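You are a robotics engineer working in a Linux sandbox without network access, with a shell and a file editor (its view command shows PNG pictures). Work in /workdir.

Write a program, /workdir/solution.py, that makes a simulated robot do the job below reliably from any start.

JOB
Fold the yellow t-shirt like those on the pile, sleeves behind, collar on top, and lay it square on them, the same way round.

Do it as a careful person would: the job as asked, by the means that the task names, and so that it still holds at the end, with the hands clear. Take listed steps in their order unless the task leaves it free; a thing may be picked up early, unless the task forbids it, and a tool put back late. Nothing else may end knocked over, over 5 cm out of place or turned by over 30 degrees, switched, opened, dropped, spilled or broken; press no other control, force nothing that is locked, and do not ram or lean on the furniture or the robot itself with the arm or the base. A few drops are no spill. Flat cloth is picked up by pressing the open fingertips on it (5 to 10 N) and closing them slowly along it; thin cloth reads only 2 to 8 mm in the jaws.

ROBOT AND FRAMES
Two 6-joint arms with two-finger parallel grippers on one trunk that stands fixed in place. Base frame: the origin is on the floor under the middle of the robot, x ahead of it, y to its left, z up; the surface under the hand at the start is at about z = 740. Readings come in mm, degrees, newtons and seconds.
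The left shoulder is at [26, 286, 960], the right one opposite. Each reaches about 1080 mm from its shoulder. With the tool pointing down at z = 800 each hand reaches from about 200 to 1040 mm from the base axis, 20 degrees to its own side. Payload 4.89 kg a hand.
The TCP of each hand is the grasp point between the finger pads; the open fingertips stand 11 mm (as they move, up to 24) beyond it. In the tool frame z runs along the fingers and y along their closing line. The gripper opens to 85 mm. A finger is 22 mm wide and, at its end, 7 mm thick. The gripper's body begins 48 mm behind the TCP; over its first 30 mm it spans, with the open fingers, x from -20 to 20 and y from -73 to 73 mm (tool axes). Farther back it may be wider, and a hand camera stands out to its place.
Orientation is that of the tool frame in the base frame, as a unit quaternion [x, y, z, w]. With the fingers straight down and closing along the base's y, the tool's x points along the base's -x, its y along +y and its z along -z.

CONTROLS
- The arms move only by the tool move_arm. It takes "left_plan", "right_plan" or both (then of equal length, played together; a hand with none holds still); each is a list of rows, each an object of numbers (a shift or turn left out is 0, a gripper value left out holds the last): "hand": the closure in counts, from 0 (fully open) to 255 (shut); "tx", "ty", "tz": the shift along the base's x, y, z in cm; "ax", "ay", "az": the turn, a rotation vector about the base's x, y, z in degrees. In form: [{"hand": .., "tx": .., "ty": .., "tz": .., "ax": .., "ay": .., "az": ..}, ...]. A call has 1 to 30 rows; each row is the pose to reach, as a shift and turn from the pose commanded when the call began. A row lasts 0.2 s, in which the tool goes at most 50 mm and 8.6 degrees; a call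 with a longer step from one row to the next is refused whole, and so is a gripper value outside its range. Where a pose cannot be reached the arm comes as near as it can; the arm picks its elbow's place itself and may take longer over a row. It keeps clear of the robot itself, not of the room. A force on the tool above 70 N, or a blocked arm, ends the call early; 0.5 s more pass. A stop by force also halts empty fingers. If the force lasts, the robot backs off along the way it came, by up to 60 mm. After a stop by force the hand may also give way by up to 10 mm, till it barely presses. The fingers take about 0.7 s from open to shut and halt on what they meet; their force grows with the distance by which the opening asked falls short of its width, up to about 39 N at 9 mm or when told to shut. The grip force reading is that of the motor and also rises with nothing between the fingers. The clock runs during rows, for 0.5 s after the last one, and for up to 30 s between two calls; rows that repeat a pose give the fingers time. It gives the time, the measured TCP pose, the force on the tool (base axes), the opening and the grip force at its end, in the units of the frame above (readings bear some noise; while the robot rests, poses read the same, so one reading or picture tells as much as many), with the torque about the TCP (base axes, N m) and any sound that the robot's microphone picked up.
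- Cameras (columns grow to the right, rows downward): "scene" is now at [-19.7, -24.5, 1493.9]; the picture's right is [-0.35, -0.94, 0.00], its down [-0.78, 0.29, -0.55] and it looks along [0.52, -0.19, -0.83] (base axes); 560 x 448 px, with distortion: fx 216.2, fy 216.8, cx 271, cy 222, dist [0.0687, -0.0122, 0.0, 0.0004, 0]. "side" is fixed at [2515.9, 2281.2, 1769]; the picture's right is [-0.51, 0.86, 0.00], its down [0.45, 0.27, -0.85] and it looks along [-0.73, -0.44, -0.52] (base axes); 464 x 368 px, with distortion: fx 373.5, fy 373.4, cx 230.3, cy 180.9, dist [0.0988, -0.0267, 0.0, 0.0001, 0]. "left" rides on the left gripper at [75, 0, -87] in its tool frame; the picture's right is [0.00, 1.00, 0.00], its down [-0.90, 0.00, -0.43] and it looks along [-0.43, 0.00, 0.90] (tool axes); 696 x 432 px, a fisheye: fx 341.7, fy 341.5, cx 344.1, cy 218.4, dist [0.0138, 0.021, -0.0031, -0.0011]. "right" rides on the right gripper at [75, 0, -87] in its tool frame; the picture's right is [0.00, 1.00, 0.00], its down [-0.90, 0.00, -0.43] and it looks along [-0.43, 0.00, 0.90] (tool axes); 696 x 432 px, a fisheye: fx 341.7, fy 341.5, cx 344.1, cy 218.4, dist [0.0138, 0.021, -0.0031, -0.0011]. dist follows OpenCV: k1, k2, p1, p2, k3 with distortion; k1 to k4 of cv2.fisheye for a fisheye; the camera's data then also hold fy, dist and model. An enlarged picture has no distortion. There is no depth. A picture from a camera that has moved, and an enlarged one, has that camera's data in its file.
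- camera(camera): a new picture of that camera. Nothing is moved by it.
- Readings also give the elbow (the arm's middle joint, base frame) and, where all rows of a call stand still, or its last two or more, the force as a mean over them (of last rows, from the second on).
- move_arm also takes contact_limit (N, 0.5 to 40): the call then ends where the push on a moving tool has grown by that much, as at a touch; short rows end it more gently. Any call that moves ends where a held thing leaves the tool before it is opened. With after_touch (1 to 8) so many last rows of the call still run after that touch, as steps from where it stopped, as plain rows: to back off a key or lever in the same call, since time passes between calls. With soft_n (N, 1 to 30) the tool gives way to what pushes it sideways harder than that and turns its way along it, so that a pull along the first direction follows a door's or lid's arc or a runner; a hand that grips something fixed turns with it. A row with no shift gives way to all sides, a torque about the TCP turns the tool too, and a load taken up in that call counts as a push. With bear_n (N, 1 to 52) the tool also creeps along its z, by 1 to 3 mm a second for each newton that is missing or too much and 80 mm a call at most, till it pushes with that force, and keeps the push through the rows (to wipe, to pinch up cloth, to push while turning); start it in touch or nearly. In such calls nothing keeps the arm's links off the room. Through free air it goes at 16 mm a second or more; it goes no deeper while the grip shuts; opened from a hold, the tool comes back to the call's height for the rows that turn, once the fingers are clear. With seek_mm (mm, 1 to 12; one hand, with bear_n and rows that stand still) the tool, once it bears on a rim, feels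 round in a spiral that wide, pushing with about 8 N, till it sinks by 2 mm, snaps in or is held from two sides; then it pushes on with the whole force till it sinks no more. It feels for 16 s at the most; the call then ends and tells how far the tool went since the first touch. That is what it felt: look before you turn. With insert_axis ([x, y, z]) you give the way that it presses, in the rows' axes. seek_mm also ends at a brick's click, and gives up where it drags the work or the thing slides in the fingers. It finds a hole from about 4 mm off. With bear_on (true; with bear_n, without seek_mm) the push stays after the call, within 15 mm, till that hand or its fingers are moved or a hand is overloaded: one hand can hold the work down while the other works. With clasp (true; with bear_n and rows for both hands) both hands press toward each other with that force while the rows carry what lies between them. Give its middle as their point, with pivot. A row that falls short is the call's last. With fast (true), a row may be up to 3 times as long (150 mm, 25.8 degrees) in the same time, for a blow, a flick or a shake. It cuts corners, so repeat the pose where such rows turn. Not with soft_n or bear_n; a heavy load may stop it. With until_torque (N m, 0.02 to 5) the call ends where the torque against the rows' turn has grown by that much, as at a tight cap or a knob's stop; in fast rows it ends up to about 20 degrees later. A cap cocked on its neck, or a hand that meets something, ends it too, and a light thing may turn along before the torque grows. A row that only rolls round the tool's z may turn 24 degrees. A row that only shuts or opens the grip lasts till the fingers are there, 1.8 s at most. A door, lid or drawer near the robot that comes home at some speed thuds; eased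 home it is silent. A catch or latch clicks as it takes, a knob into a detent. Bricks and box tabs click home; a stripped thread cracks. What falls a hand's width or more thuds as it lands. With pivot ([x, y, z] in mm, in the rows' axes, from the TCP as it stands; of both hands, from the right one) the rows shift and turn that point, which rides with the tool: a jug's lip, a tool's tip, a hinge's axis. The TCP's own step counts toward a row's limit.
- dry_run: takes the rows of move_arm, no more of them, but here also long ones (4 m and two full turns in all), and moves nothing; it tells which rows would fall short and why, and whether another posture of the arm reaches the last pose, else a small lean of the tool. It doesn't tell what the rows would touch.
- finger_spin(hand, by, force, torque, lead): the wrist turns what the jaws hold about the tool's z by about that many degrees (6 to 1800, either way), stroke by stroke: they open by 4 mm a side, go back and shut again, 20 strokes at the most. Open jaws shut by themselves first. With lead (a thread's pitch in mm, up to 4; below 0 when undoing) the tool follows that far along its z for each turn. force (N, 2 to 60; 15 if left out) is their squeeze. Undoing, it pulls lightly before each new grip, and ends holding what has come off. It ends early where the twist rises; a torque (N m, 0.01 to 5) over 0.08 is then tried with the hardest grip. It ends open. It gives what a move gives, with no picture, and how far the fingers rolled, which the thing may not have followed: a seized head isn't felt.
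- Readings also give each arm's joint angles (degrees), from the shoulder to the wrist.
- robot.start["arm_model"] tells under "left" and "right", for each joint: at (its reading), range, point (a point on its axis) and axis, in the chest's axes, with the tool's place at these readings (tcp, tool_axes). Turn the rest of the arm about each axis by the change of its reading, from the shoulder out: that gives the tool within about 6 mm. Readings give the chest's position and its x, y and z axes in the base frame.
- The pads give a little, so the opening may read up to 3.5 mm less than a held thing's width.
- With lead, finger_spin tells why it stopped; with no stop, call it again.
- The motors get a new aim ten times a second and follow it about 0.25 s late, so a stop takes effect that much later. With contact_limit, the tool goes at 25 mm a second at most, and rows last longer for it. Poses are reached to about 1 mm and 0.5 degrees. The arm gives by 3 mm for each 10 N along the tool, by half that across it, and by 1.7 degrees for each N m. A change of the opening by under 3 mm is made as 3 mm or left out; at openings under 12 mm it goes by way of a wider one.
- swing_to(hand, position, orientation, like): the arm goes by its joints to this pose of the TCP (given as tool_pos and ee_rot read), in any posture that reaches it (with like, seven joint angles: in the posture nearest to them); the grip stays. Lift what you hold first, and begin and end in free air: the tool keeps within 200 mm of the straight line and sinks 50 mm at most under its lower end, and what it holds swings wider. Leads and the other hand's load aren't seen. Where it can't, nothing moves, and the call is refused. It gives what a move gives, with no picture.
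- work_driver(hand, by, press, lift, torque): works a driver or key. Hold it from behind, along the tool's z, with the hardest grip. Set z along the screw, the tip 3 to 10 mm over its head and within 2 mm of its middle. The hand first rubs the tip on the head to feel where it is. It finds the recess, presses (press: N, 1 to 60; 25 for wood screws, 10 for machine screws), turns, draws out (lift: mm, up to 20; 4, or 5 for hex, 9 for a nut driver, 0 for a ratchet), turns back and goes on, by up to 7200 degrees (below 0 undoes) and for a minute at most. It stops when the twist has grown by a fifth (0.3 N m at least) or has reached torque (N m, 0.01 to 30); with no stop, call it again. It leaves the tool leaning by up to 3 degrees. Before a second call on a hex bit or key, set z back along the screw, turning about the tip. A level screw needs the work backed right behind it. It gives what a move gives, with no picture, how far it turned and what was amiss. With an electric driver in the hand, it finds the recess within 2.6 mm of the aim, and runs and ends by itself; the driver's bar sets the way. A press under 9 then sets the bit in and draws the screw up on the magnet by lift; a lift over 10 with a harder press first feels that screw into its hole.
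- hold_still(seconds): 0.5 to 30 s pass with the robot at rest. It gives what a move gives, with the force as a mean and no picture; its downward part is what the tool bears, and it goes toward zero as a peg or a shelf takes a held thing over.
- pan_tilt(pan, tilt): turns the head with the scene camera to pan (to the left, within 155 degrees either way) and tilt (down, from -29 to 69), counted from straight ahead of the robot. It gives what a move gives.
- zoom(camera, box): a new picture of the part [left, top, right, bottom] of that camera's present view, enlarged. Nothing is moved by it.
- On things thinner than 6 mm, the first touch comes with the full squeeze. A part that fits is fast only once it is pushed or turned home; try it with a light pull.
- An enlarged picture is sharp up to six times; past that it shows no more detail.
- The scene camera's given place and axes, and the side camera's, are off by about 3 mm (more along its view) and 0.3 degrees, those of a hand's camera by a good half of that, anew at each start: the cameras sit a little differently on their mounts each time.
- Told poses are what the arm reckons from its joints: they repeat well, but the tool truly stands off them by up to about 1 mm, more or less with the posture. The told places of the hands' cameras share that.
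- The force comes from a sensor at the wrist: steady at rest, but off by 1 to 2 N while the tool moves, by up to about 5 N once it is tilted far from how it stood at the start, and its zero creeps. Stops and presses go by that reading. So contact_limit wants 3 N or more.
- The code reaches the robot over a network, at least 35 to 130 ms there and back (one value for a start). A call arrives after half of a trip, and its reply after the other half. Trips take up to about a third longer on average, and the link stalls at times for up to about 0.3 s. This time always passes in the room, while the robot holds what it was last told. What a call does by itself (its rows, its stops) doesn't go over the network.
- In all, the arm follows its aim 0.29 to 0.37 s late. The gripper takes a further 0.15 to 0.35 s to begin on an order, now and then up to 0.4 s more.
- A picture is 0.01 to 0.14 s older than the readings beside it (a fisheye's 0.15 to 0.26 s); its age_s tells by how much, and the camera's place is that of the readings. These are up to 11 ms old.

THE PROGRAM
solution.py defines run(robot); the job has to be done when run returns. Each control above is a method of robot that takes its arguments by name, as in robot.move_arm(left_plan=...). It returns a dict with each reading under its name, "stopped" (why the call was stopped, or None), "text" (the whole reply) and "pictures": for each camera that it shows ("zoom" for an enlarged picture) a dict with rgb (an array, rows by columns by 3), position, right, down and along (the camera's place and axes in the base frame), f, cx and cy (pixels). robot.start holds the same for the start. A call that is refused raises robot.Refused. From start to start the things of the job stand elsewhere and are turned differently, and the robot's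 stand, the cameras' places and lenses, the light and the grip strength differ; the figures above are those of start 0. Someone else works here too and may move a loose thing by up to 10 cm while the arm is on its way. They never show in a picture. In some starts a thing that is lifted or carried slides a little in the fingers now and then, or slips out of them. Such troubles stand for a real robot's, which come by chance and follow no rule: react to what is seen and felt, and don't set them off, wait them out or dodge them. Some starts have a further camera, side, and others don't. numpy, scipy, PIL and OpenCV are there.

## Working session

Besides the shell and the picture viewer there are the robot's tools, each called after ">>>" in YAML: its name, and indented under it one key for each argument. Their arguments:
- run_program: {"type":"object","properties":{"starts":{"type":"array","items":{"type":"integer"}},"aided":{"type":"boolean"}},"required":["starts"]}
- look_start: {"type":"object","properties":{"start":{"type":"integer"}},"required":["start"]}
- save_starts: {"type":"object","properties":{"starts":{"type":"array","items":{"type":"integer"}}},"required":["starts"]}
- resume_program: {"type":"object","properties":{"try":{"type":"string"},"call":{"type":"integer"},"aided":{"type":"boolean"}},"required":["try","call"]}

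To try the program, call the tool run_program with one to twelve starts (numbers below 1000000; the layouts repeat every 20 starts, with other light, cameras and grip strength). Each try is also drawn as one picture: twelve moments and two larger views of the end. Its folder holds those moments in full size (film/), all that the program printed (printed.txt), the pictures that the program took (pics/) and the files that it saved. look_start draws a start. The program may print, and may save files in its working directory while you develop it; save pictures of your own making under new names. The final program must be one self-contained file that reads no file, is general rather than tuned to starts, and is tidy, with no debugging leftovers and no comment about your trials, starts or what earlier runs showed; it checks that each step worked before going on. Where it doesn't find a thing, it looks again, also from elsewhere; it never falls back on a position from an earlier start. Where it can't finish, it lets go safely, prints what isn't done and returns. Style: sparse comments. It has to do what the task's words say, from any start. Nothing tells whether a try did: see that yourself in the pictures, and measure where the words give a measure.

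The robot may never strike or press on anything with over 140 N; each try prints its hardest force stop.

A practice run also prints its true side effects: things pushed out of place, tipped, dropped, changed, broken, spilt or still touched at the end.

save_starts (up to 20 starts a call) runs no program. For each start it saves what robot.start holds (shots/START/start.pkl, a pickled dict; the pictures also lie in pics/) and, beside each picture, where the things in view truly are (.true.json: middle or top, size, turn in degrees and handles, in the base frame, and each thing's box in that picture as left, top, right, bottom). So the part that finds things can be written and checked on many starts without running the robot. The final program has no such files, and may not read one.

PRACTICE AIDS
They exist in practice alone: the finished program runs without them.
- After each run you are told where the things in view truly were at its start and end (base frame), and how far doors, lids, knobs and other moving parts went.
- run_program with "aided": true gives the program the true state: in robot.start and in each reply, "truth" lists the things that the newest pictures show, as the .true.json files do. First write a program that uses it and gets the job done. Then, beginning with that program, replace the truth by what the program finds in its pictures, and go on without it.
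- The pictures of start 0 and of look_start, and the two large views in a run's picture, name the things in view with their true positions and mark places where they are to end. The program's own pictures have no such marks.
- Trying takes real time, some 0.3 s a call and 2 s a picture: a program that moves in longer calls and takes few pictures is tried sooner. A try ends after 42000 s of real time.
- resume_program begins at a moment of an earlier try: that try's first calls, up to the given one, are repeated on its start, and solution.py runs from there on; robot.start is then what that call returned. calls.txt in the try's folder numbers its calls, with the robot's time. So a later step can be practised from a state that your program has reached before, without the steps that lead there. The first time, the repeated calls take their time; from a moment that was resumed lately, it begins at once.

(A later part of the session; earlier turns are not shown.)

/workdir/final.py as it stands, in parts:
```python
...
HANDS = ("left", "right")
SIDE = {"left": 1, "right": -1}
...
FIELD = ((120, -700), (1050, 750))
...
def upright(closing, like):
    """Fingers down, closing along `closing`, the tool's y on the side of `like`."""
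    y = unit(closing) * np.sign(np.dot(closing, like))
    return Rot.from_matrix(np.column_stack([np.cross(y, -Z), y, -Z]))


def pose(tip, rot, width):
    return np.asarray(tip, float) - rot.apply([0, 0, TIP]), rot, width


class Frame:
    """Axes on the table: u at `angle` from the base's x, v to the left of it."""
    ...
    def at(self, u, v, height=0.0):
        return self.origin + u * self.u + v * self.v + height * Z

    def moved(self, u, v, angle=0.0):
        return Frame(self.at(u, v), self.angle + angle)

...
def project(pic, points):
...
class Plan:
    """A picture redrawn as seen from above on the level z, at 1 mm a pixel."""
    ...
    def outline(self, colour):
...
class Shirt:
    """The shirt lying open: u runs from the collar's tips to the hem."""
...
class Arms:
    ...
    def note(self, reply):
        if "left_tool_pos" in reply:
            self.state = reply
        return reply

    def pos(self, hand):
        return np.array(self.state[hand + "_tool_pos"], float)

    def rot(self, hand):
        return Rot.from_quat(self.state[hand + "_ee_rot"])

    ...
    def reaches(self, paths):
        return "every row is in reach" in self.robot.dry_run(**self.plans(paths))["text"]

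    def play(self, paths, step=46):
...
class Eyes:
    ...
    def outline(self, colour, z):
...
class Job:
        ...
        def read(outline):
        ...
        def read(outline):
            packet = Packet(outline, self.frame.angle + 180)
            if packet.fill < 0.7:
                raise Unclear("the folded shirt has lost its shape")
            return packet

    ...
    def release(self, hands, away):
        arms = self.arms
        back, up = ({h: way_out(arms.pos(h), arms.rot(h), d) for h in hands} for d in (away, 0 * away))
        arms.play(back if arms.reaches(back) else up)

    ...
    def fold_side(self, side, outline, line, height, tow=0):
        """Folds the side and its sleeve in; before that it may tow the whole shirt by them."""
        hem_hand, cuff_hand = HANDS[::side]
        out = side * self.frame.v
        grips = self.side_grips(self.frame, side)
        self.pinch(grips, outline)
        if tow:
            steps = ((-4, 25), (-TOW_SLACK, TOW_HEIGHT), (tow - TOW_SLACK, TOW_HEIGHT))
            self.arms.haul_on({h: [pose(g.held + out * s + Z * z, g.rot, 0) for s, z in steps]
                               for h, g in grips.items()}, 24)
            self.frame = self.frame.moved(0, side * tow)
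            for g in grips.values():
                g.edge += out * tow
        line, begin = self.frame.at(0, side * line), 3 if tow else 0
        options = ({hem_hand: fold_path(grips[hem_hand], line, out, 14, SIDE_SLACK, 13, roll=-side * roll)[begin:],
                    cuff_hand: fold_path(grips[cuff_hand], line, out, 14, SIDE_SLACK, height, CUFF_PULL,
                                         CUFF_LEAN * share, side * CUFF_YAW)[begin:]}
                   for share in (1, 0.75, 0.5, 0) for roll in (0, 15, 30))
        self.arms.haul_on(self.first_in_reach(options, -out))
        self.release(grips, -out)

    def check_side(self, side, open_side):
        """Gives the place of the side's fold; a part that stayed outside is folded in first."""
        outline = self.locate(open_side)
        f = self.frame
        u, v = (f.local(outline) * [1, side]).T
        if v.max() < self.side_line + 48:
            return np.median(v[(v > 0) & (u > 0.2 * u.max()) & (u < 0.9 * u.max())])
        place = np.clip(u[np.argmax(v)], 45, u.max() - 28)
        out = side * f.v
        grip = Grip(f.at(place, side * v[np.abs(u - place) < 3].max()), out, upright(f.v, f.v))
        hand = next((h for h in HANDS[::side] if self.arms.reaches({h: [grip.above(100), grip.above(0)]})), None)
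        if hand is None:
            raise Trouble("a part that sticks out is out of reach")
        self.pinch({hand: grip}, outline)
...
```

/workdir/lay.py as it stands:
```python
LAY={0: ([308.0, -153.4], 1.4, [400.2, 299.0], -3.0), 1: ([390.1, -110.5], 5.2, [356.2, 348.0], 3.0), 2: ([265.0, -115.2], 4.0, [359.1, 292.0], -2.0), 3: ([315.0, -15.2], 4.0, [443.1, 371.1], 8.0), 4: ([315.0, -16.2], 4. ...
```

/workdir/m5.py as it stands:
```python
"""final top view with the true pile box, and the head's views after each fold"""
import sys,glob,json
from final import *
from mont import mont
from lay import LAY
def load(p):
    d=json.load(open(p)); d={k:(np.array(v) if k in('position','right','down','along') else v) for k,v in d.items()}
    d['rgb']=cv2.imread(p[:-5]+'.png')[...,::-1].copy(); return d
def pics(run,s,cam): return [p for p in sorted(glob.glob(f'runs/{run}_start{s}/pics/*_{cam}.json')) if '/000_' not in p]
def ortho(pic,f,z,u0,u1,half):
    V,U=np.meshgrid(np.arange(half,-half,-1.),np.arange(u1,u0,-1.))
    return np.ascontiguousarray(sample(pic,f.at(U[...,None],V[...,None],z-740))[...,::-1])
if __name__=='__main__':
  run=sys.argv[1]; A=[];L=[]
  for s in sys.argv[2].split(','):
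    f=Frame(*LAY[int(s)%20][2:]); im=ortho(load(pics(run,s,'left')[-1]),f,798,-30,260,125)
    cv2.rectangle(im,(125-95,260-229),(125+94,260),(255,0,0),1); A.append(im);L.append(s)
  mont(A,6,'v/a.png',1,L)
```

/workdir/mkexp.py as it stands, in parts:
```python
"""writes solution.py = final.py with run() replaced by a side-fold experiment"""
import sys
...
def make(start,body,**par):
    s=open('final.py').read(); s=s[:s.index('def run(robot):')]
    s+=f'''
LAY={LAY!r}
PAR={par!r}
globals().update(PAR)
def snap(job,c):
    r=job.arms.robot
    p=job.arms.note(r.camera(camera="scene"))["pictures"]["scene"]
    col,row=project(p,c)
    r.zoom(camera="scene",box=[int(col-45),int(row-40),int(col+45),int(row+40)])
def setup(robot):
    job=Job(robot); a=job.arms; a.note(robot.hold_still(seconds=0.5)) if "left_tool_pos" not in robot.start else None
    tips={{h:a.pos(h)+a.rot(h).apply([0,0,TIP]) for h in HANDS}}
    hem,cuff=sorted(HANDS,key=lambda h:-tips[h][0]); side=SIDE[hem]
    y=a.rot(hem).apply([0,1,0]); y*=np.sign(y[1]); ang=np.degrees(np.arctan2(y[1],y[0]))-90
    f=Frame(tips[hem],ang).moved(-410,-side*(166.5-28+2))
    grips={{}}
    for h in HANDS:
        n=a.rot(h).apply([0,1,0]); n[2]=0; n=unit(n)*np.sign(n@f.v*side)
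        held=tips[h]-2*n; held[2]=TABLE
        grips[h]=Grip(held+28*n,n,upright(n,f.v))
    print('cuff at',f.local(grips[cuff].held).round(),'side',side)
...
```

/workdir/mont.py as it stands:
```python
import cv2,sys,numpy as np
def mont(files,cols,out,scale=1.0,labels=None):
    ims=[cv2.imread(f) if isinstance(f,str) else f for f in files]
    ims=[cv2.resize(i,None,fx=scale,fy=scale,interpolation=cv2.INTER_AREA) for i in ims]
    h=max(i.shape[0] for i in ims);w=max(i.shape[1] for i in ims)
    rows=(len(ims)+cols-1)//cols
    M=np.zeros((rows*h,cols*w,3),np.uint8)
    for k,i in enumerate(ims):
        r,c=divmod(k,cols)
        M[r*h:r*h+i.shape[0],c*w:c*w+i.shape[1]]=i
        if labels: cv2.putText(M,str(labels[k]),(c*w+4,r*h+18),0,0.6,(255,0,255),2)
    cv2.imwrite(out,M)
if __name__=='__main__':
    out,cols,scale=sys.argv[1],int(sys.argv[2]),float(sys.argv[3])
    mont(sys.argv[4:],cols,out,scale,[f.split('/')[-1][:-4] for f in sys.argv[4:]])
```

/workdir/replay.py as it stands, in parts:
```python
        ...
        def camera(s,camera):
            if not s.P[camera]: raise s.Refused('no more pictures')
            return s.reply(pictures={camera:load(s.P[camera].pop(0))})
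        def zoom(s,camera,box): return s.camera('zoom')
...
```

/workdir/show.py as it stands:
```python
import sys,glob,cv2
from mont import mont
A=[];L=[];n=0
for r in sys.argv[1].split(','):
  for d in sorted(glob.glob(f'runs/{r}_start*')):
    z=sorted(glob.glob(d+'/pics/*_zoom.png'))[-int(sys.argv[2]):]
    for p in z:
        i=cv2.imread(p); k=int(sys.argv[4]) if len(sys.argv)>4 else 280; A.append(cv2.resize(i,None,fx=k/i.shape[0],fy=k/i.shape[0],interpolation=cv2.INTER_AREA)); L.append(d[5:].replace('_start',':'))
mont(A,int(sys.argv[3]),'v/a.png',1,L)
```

View /workdir/v/a.png

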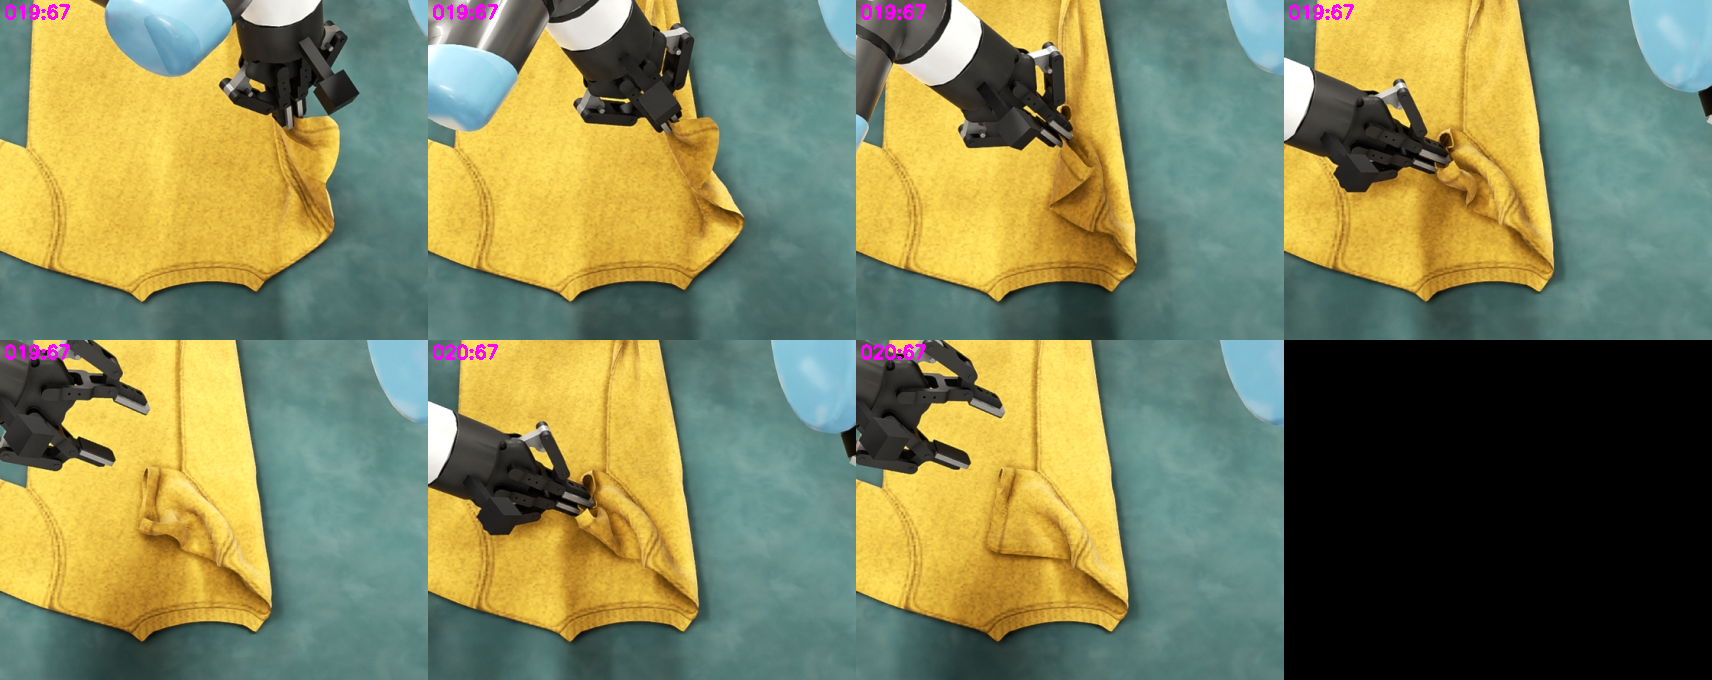

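```bash
cd /workdir && sed -n 30,38p runs/015_start64/calls.txt | tr '\n' ';'; echo; sed -n 30,38p runs/015_start77/calls.txt | tr '\n' ';'; cat >> mkexp.py <<'E'
def look():
    s=open('final.py').read(); s=s[:s.index('def run(robot):')]
    s+='''
def run(robot):
    job=Job(robot); a=job.arms
    print({h:a.state[h+"_grip_width"] for h in HANDS})
    cuff=min(HANDS,key=lambda h:a.pos(h)[0]); c=a.pos(cuff)+a.rot(cuff).apply([0,0,40])
    p=a.note(robot.camera(camera="scene"))["pictures"]["scene"]; col,row=project(p,c)
    robot.zoom(camera="scene",box=[int(col-35),int(row-30),int(col+35),int(row+30)])
    robot.zoom(camera=cuff,box=[194,100,494,380])
'''
    open('solution.py','w').write(s)
E
python3 -c "
from mkexp import *
look()"
```

```text
30 23.6 s move_arm;31 24.9 s move_arm;32 26.9 s move_arm;33 27.0 s dry_run;34 30.5 s move_arm;35 30.6 s dry_run;36 33.3 s move_arm;37 33.3 s dry_run;38 36.7 s move_arm;
30 24.1 s move_arm;31 25.4 s move_arm;32 27.5 s move_arm;33 27.6 s dry_run;34 31.1 s move_arm;35 31.1 s dry_run;36 33.8 s move_arm;37 33.9 s dry_run;38 36.8 s move_arm;
```

>>> resume_program:
  try: "015_start67"
  call: 34

```text
start 67: the program ran to its end; ended at 34 s after 3 calls; force stops 0; side effects: child tee is still touched; picture: runs/021_start67/film.png
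truly, at the start (base frame, mm): yellow t-shirt middle [584.0, 0.0, 742.0], its own corners (two of the hem, then the upper outer ends) [[803.0, 182.0, 742.0], [827.0, -150.0, 742.0], [487.0, -260.0, 743.0], [452.0, 243.0, 743.0]], the middle of its top edge [382.0, -15.0, 742.0], 100% lying open; folded t-shirt middle [522.0, 381.0, 771.0], turned -88.0 degrees; folded t-shirt middle [532.0, 386.0, 750.0], turned -91.0 degrees; jam jar middle [643.0, -409.0, 773.0], turned -90.0 degrees; jam jar middle [564.0, -452.0, 773.0], turned -90.0 degrees; jar clip middle [488.0, -414.0, 760.0], turned -84.0 degrees; jam jar middle [643.0, -495.0, 773.0], turned -90.0 degrees; jar clip middle [409.0, -462.0, 760.0], turned -97.0 degrees; jar clip middle [488.0, -510.0, 760.0], turned -94.0 degrees; jam jar middle [564.0, -538.0, 773.0], turned -90.0 degrees; jam jar middle [643.0, -581.0, 773.0], turned -90.0 degrees; jar clip middle [409.0, -558.0, 760.0], turned -87.0 degrees; jar clip middle [488.0, -606.0, 760.0], turned -81.0 degrees
truly, at the end (base frame, mm): yellow t-shirt middle [584.0, 31.0, 745.0], its own corners (two of the hem, then the upper outer ends) [[805.0, 178.0, 742.0], [811.0, -29.0, 752.0], [498.0, -16.0, 787.0], [453.0, 238.0, 742.0]], the middle of its top edge [386.0, -20.0, 742.0], 76% lying open; folded t-shirt middle [522.0, 381.0, 771.0], turned -88.0 degrees; folded t-shirt middle [532.0, 386.0, 750.0], turned -91.0 degrees; washing basket middle [890.0, 365.0, 777.0], turned -88.0 degrees; jam jar middle [643.0, -409.0, 773.0], turned -90.0 degrees; jar clip middle [488.0, -414.0, 760.0], turned -84.0 degrees
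{'left': 4.1, 'right': 4.9}
```

>>> resume_program:
  try: "015_start64"
  call: 34

```text
start 64: the program ran to its end; ended at 31 s after 3 calls; force stops 0; side effects: child tee is still touched; picture: runs/022_start64/film.png
truly, at the start (base frame, mm): yellow t-shirt middle [534.0, 0.0, 742.0], its own corners (two of the hem, then the upper outer ends) [[753.0, 182.0, 742.0], [777.0, -150.0, 742.0], [437.0, -260.0, 743.0], [402.0, 243.0, 743.0]], the middle of its top edge [332.0, -15.0, 742.0], 100% lying open; folded t-shirt middle [528.0, 377.0, 771.0], turned -82.0 degrees; folded t-shirt middle [540.0, 387.0, 750.0], turned -85.0 degrees; jam jar middle [593.0, -409.0, 773.0], turned -90.0 degrees; jar clip middle [438.0, -414.0, 760.0], turned -84.0 degrees; jam jar middle [514.0, -452.0, 773.0], turned -90.0 degrees; jam jar middle [593.0, -495.0, 773.0], turned -90.0 degrees; jar clip middle [359.0, -462.0, 760.0], turned -97.0 degrees; jar clip middle [438.0, -510.0, 760.0], turned -94.0 degrees; jam jar middle [514.0, -538.0, 773.0], turned -90.0 degrees; washing basket middle [840.0, 365.0, 777.0], turned -88.0 degrees
truly, at the end (base frame, mm): yellow t-shirt middle [533.0, 31.0, 745.0], its own corners (two of the hem, then the upper outer ends) [[755.0, 177.0, 742.0], [759.0, -19.0, 751.0], [423.0, -4.0, 779.0], [403.0, 238.0, 742.0]], the middle of its top edge [335.0, -20.0, 742.0], 76% lying open; folded t-shirt middle [528.0, 377.0, 771.0], turned -82.0 degrees; folded t-shirt middle [540.0, 387.0, 750.0], turned -85.0 degrees; washing basket middle [840.0, 365.0, 777.0], turned -88.0 degrees; jam jar middle [593.0, -409.0, 773.0], turned -90.0 degrees; jar clip middle [438.0, -414.0, 760.0], turned -84.0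 degrees
{'left': 3.7, 'right': 3.7}
```

>>> resume_program:
  try: "015_start77"
  call: 34

```text
start 77: the program ran to its end; ended at 31 s after 3 calls; force stops 0; side effects: child tee is still touched; picture: runs/023_start77/film.png
truly, at the start (base frame, mm): yellow t-shirt middle [559.0, 63.0, 742.0], its own corners (two of the hem, then the upper outer ends) [[778.0, 245.0, 742.0], [802.0, -87.0, 742.0], [462.0, -197.0, 742.0], [427.0, 306.0, 742.0]], the middle of its top edge [357.0, 48.0, 742.0], 100% lying open; folded t-shirt middle [516.0, 494.0, 771.0], turned -87.0 degrees; folded t-shirt middle [527.0, 499.0, 750.0], turned -90.0 degrees; jam jar middle [593.0, -309.0, 773.0], turned -90.0 degrees; jar clip middle [438.0, -314.0, 760.0], turned -84.0 degrees; jam jar middle [514.0, -352.0, 773.0], turned -90.0 degrees; washing basket middle [840.0, 465.0, 777.0], turned -88.0 degrees; jam jar middle [593.0, -395.0, 773.0], turned -90.0 degrees
truly, at the end (base frame, mm): yellow t-shirt middle [559.0, 94.0, 745.0], its own corners (two of the hem, then the upper outer ends) [[780.0, 241.0, 742.0], [787.0, 39.0, 753.0], [458.0, 57.0, 786.0], [428.0, 301.0, 742.0]], the middle of its top edge [361.0, 42.0, 742.0], 77% lying open; jam jar middle [593.0, -309.0, 773.0], turned -90.0 degrees; folded t-shirt middle [516.0, 494.0, 771.0], turned -87.0 degrees; folded t-shirt middle [527.0, 499.0, 750.0], turned -90.0 degrees; jar clip middle [438.0, -314.0, 760.0], turned -84.0 degrees; washing basket middle [840.0, 465.0, 777.0], turned -88.0 degrees; napkin middle [1199.0, 131.0, 860.0], its own corners [[1355.0, -28.0, 861.0], [1357.0, 275.0, 861.0], [1053.0, 283.0, 861.0], [1051.0, -19.0, 861.0]], 100% lying open
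{'left': 4.3, 'right': 4.7}
```

```bash
cd /workdir; cp final.py solution.py; python3 show.py 021,022,023 2 4 380
```

```text
(no output)
```

View /workdir/v/a.png

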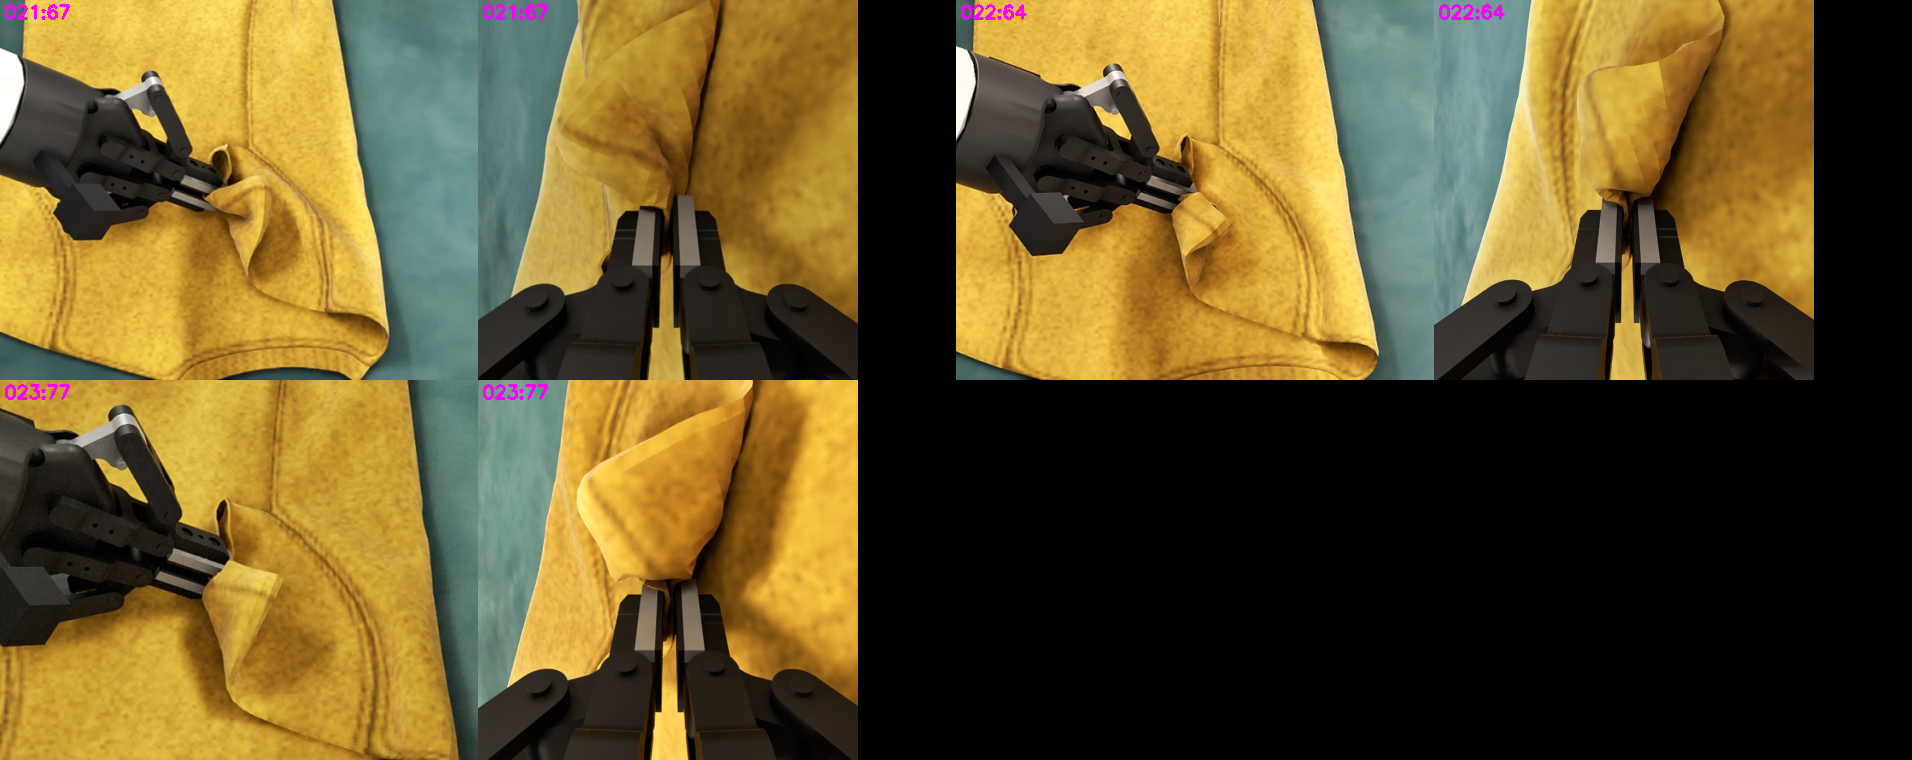

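```bash
cd /workdir && cat >> mkexp.py <<'E'
def stroke(start,h=16,a0=(150,55),a1=(85,-55)):
    s=open('final.py').read(); s=s[:s.index('def run(robot):')]
    s+=f'''
def snap(job,c):
    r=job.arms.robot
    p=job.arms.note(r.camera(camera="scene"))["pictures"]["scene"]
    col,row=project(p,c)
    r.zoom(camera="scene",box=[int(col-40),int(row-36),int(col+40),int(row+36)])
def run(robot):
    job=Job(robot); a=job.arms
    cuff,hem=sorted(HANDS,key=lambda h:a.pos(h)[0]); side=SIDE[hem]
    f=Frame(*{LAY[start%20][:2]!r}).moved(3,side*5); c=f.at(110,side*10,15)
    job.release(HANDS,-side*f.v); snap(job,c)
    p,q=f.at({a0[0]},side*{a0[1]},{h}),f.at({a1[0]},side*{a1[1]},{h})
    rot=upright(q-p,f.v)
    a.play({{cuff:[pose(p+60*Z,rot,0),pose(p,rot,0),pose(p,rot,0)]}})
    a.play({{cuff:[pose(q,rot,0),pose(q+50*Z,rot,0),pose(q+100*Z-side*60*f.v,rot,0)]}},25); snap(job,c)
'''
    open('solution.py','w').write(s)
E
python3 -c "
from mkexp import *
stroke(67)"
```

```text
(no output)
```

>>> resume_program:
  try: "015_start67"
  call: 34

```text
start 67: the program ran to its end; ended at 44 s after 8 calls; force stops 0; side effects: none; picture: runs/024_start67/film.png
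truly, at the start (base frame, mm): yellow t-shirt middle [584.0, 0.0, 742.0], its own corners (two of the hem, then the upper outer ends) [[803.0, 182.0, 742.0], [827.0, -150.0, 742.0], [487.0, -260.0, 743.0], [452.0, 243.0, 743.0]], the middle of its top edge [382.0, -15.0, 742.0], 100% lying open; folded t-shirt middle [522.0, 381.0, 771.0], turned -88.0 degrees; folded t-shirt middle [532.0, 386.0, 750.0], turned -91.0 degrees; jam jar middle [643.0, -409.0, 773.0], turned -90.0 degrees; jam jar middle [564.0, -452.0, 773.0], turned -90.0 degrees; jar clip middle [488.0, -414.0, 760.0], turned -84.0 degrees; jam jar middle [643.0, -495.0, 773.0], turned -90.0 degrees; jar clip middle [409.0, -462.0, 760.0], turned -97.0 degrees; jar clip middle [488.0, -510.0, 760.0], turned -94.0 degrees; jam jar middle [564.0, -538.0, 773.0], turned -90.0 degrees; jam jar middle [643.0, -581.0, 773.0], turned -90.0 degrees; jar clip middle [409.0, -558.0, 760.0], turned -87.0 degrees; jar clip middle [488.0, -606.0, 760.0], turned -81.0 degrees
truly, at the end (base frame, mm): yellow t-shirt middle [582.0, 32.0, 745.0], its own corners (two of the hem, then the upper outer ends) [[805.0, 178.0, 742.0], [813.0, -12.0, 758.0], [471.0, 57.0, 755.0], [453.0, 239.0, 742.0]], the middle of its top edge [384.0, -15.0, 742.0], 76% lying open; folded t-shirt middle [522.0, 381.0, 771.0], turned -88.0 degrees; folded t-shirt middle [532.0, 386.0, 750.0], turned -91.0 degrees; washing basket middle [890.0, 365.0, 777.0], turned -88.0 degrees; jam jar middle [643.0, -409.0, 773.0], turned -90.0 degrees
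```

```bash
cd /workdir && python3 -c "
from mkexp import *
stroke(77)"
```

```text
(no output)
```

>>> resume_program:
  try: "015_start77"
  call: 34

```text
start 77: the program ran to its end; ended at 40 s after 8 calls; force stops 0; side effects: none; picture: runs/025_start77/film.png
truly, at the start (base frame, mm): yellow t-shirt middle [559.0, 63.0, 742.0], its own corners (two of the hem, then the upper outer ends) [[778.0, 245.0, 742.0], [802.0, -87.0, 742.0], [462.0, -197.0, 742.0], [427.0, 306.0, 742.0]], the middle of its top edge [357.0, 48.0, 742.0], 100% lying open; folded t-shirt middle [516.0, 494.0, 771.0], turned -87.0 degrees; folded t-shirt middle [527.0, 499.0, 750.0], turned -90.0 degrees; jam jar middle [593.0, -309.0, 773.0], turned -90.0 degrees; jar clip middle [438.0, -314.0, 760.0], turned -84.0 degrees; jam jar middle [514.0, -352.0, 773.0], turned -90.0 degrees; washing basket middle [840.0, 465.0, 777.0], turned -88.0 degrees; jam jar middle [593.0, -395.0, 773.0], turned -90.0 degrees
truly, at the end (base frame, mm): yellow t-shirt middle [559.0, 95.0, 744.0], its own corners (two of the hem, then the upper outer ends) [[780.0, 241.0, 742.0], [790.0, 66.0, 759.0], [439.0, 123.0, 751.0], [428.0, 301.0, 742.0]], the middle of its top edge [361.0, 42.0, 742.0], 77% lying open; folded t-shirt middle [516.0, 494.0, 771.0], turned -87.0 degrees; folded t-shirt middle [527.0, 499.0, 750.0], turned -90.0 degrees; jam jar middle [593.0, -309.0, 773.0], turned -90.0 degrees; washing basket middle [840.0, 465.0, 777.0], turned -88.0 degrees; napkin middle [1199.0, 131.0, 860.0], its own corners [[1355.0, -28.0, 861.0], [1357.0, 275.0, 861.0], [1053.0, 283.0, 861.0], [1051.0, -19.0, 861.0]], 100% lying open
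```

```bash
cd /workdir && python3 -c "
from mkexp import *
stroke(64)"
```

```text
(no output)
```

>>> resume_program:
  try: "015_start64"
  call: 34

```text
start 64: the program ran to its end; ended at 39 s after 8 calls; force stops 0; side effects: none; picture: runs/026_start64/film.png
truly, at the start (base frame, mm): yellow t-shirt middle [534.0, 0.0, 742.0], its own corners (two of the hem, then the upper outer ends) [[753.0, 182.0, 742.0], [777.0, -150.0, 742.0], [437.0, -260.0, 743.0], [402.0, 243.0, 743.0]], the middle of its top edge [332.0, -15.0, 742.0], 100% lying open; folded t-shirt middle [528.0, 377.0, 771.0], turned -82.0 degrees; folded t-shirt middle [540.0, 387.0, 750.0], turned -85.0 degrees; jam jar middle [593.0, -409.0, 773.0], turned -90.0 degrees; jar clip middle [438.0, -414.0, 760.0], turned -84.0 degrees; jam jar middle [514.0, -452.0, 773.0], turned -90.0 degrees; jam jar middle [593.0, -495.0, 773.0], turned -90.0 degrees; jar clip middle [359.0, -462.0, 760.0], turned -97.0 degrees; jar clip middle [438.0, -510.0, 760.0], turned -94.0 degrees; jam jar middle [514.0, -538.0, 773.0], turned -90.0 degrees; washing basket middle [840.0, 365.0, 777.0], turned -88.0 degrees
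truly, at the end (base frame, mm): yellow t-shirt middle [534.0, 31.0, 744.0], its own corners (two of the hem, then the upper outer ends) [[755.0, 177.0, 742.0], [758.0, -3.0, 758.0], [420.0, 55.0, 756.0], [403.0, 238.0, 742.0]], the middle of its top edge [335.0, -20.0, 742.0], 77% lying open; folded t-shirt middle [528.0, 377.0, 771.0], turned -82.0 degrees; folded t-shirt middle [540.0, 387.0, 750.0], turned -85.0 degrees; washing basket middle [840.0, 365.0, 777.0], turned -88.0 degrees; jam jar middle [593.0, -409.0, 773.0], turned -90.0 degrees
```

```bash
cd /workdir; cp final.py solution.py; python3 show.py 024,025,026 2 6 260
```

```text
(no output)
```

View /workdir/v/a.png

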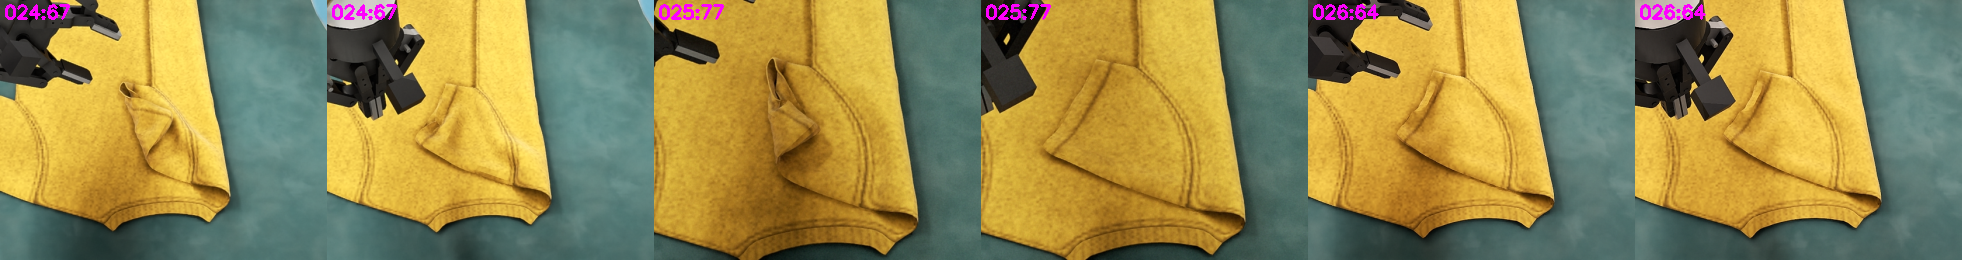

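```bash
cd /workdir && python3 - <<'E'
import pickle
from m5 import *
z=[load(p) for p in pics('015','67','zoom')][0]
s=Shirt(Plan(z,743,*FIELD).outline('yellow')); print(s.cuff,s.half,s.length)
s=open('final.py').read()
def rep(a,b):
    global s
    assert s.count(a)==1,a
    s=s.replace(a,b)
rep('''        self.release(grips, -out)

''','''        self.release(grips, -out)
        self.smooth_sleeve(cuff_hand, side, height)

    def smooth_sleeve(self, hand, side, height):
        """Strokes the sleeve toward the cuff's outer corner, which may have stayed turned up."""
        f, v = self.frame, side * (self.side_line - 30)
        outer, inner = self.shirt.cuff[:, 0]
        start, end = f.at(inner - 25, v, height), f.at(outer - 5, -v, height)
        rot = upright(end - start, f.v)
        path = [pose(p, rot, 0) for p in (start + 60 * Z, start, start, end, end + 50 * Z)]
        path = {hand: [*path, pose(end + 100 * Z, rot, 55)]}
        if self.arms.reaches(path):
            self.arms.play(path, 25)

''')
open('final.py','w').write(s)
E
python3 replay.py 015 67,60 final.py
```

```text
[[114.22282512 259.62411678]
 [204.42148025 205.47632472]] 166.26215363437944 453.9327747733168
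67 {off: [-1,1,0,0,-4,-6,-6,-6],pile: (-1,-1,0.7,42),side: [80,80],pk: (234,173,0.89),skew: (-2.1),mid: [0,6,6],w: [169,190,205],v: (-98,113),u: (8,237)} 
60 {off: [1,2,-4,1,-2,0,-10,0],pile: (-7,-3,0.7,44),side: [81,84],pk: (227,171,0.93),skew: (-1.5),mid: [-1,1,1],w: [172,177,178],v: (-91,96),u: (-3,220)} 
```

```bash
cd /workdir && sed -i 's/f.at(inner - 25, v, height), f.at(outer - 5, -v, height)/f.at(inner - 50, v, height), f.at(outer - 25, -v, height)/' final.py && grep -n "inner - 50" final.py && cp final.py solution.py
```

```text
725:        start, end = f.at(inner - 50, v, height), f.at(outer - 25, -v, height)
```

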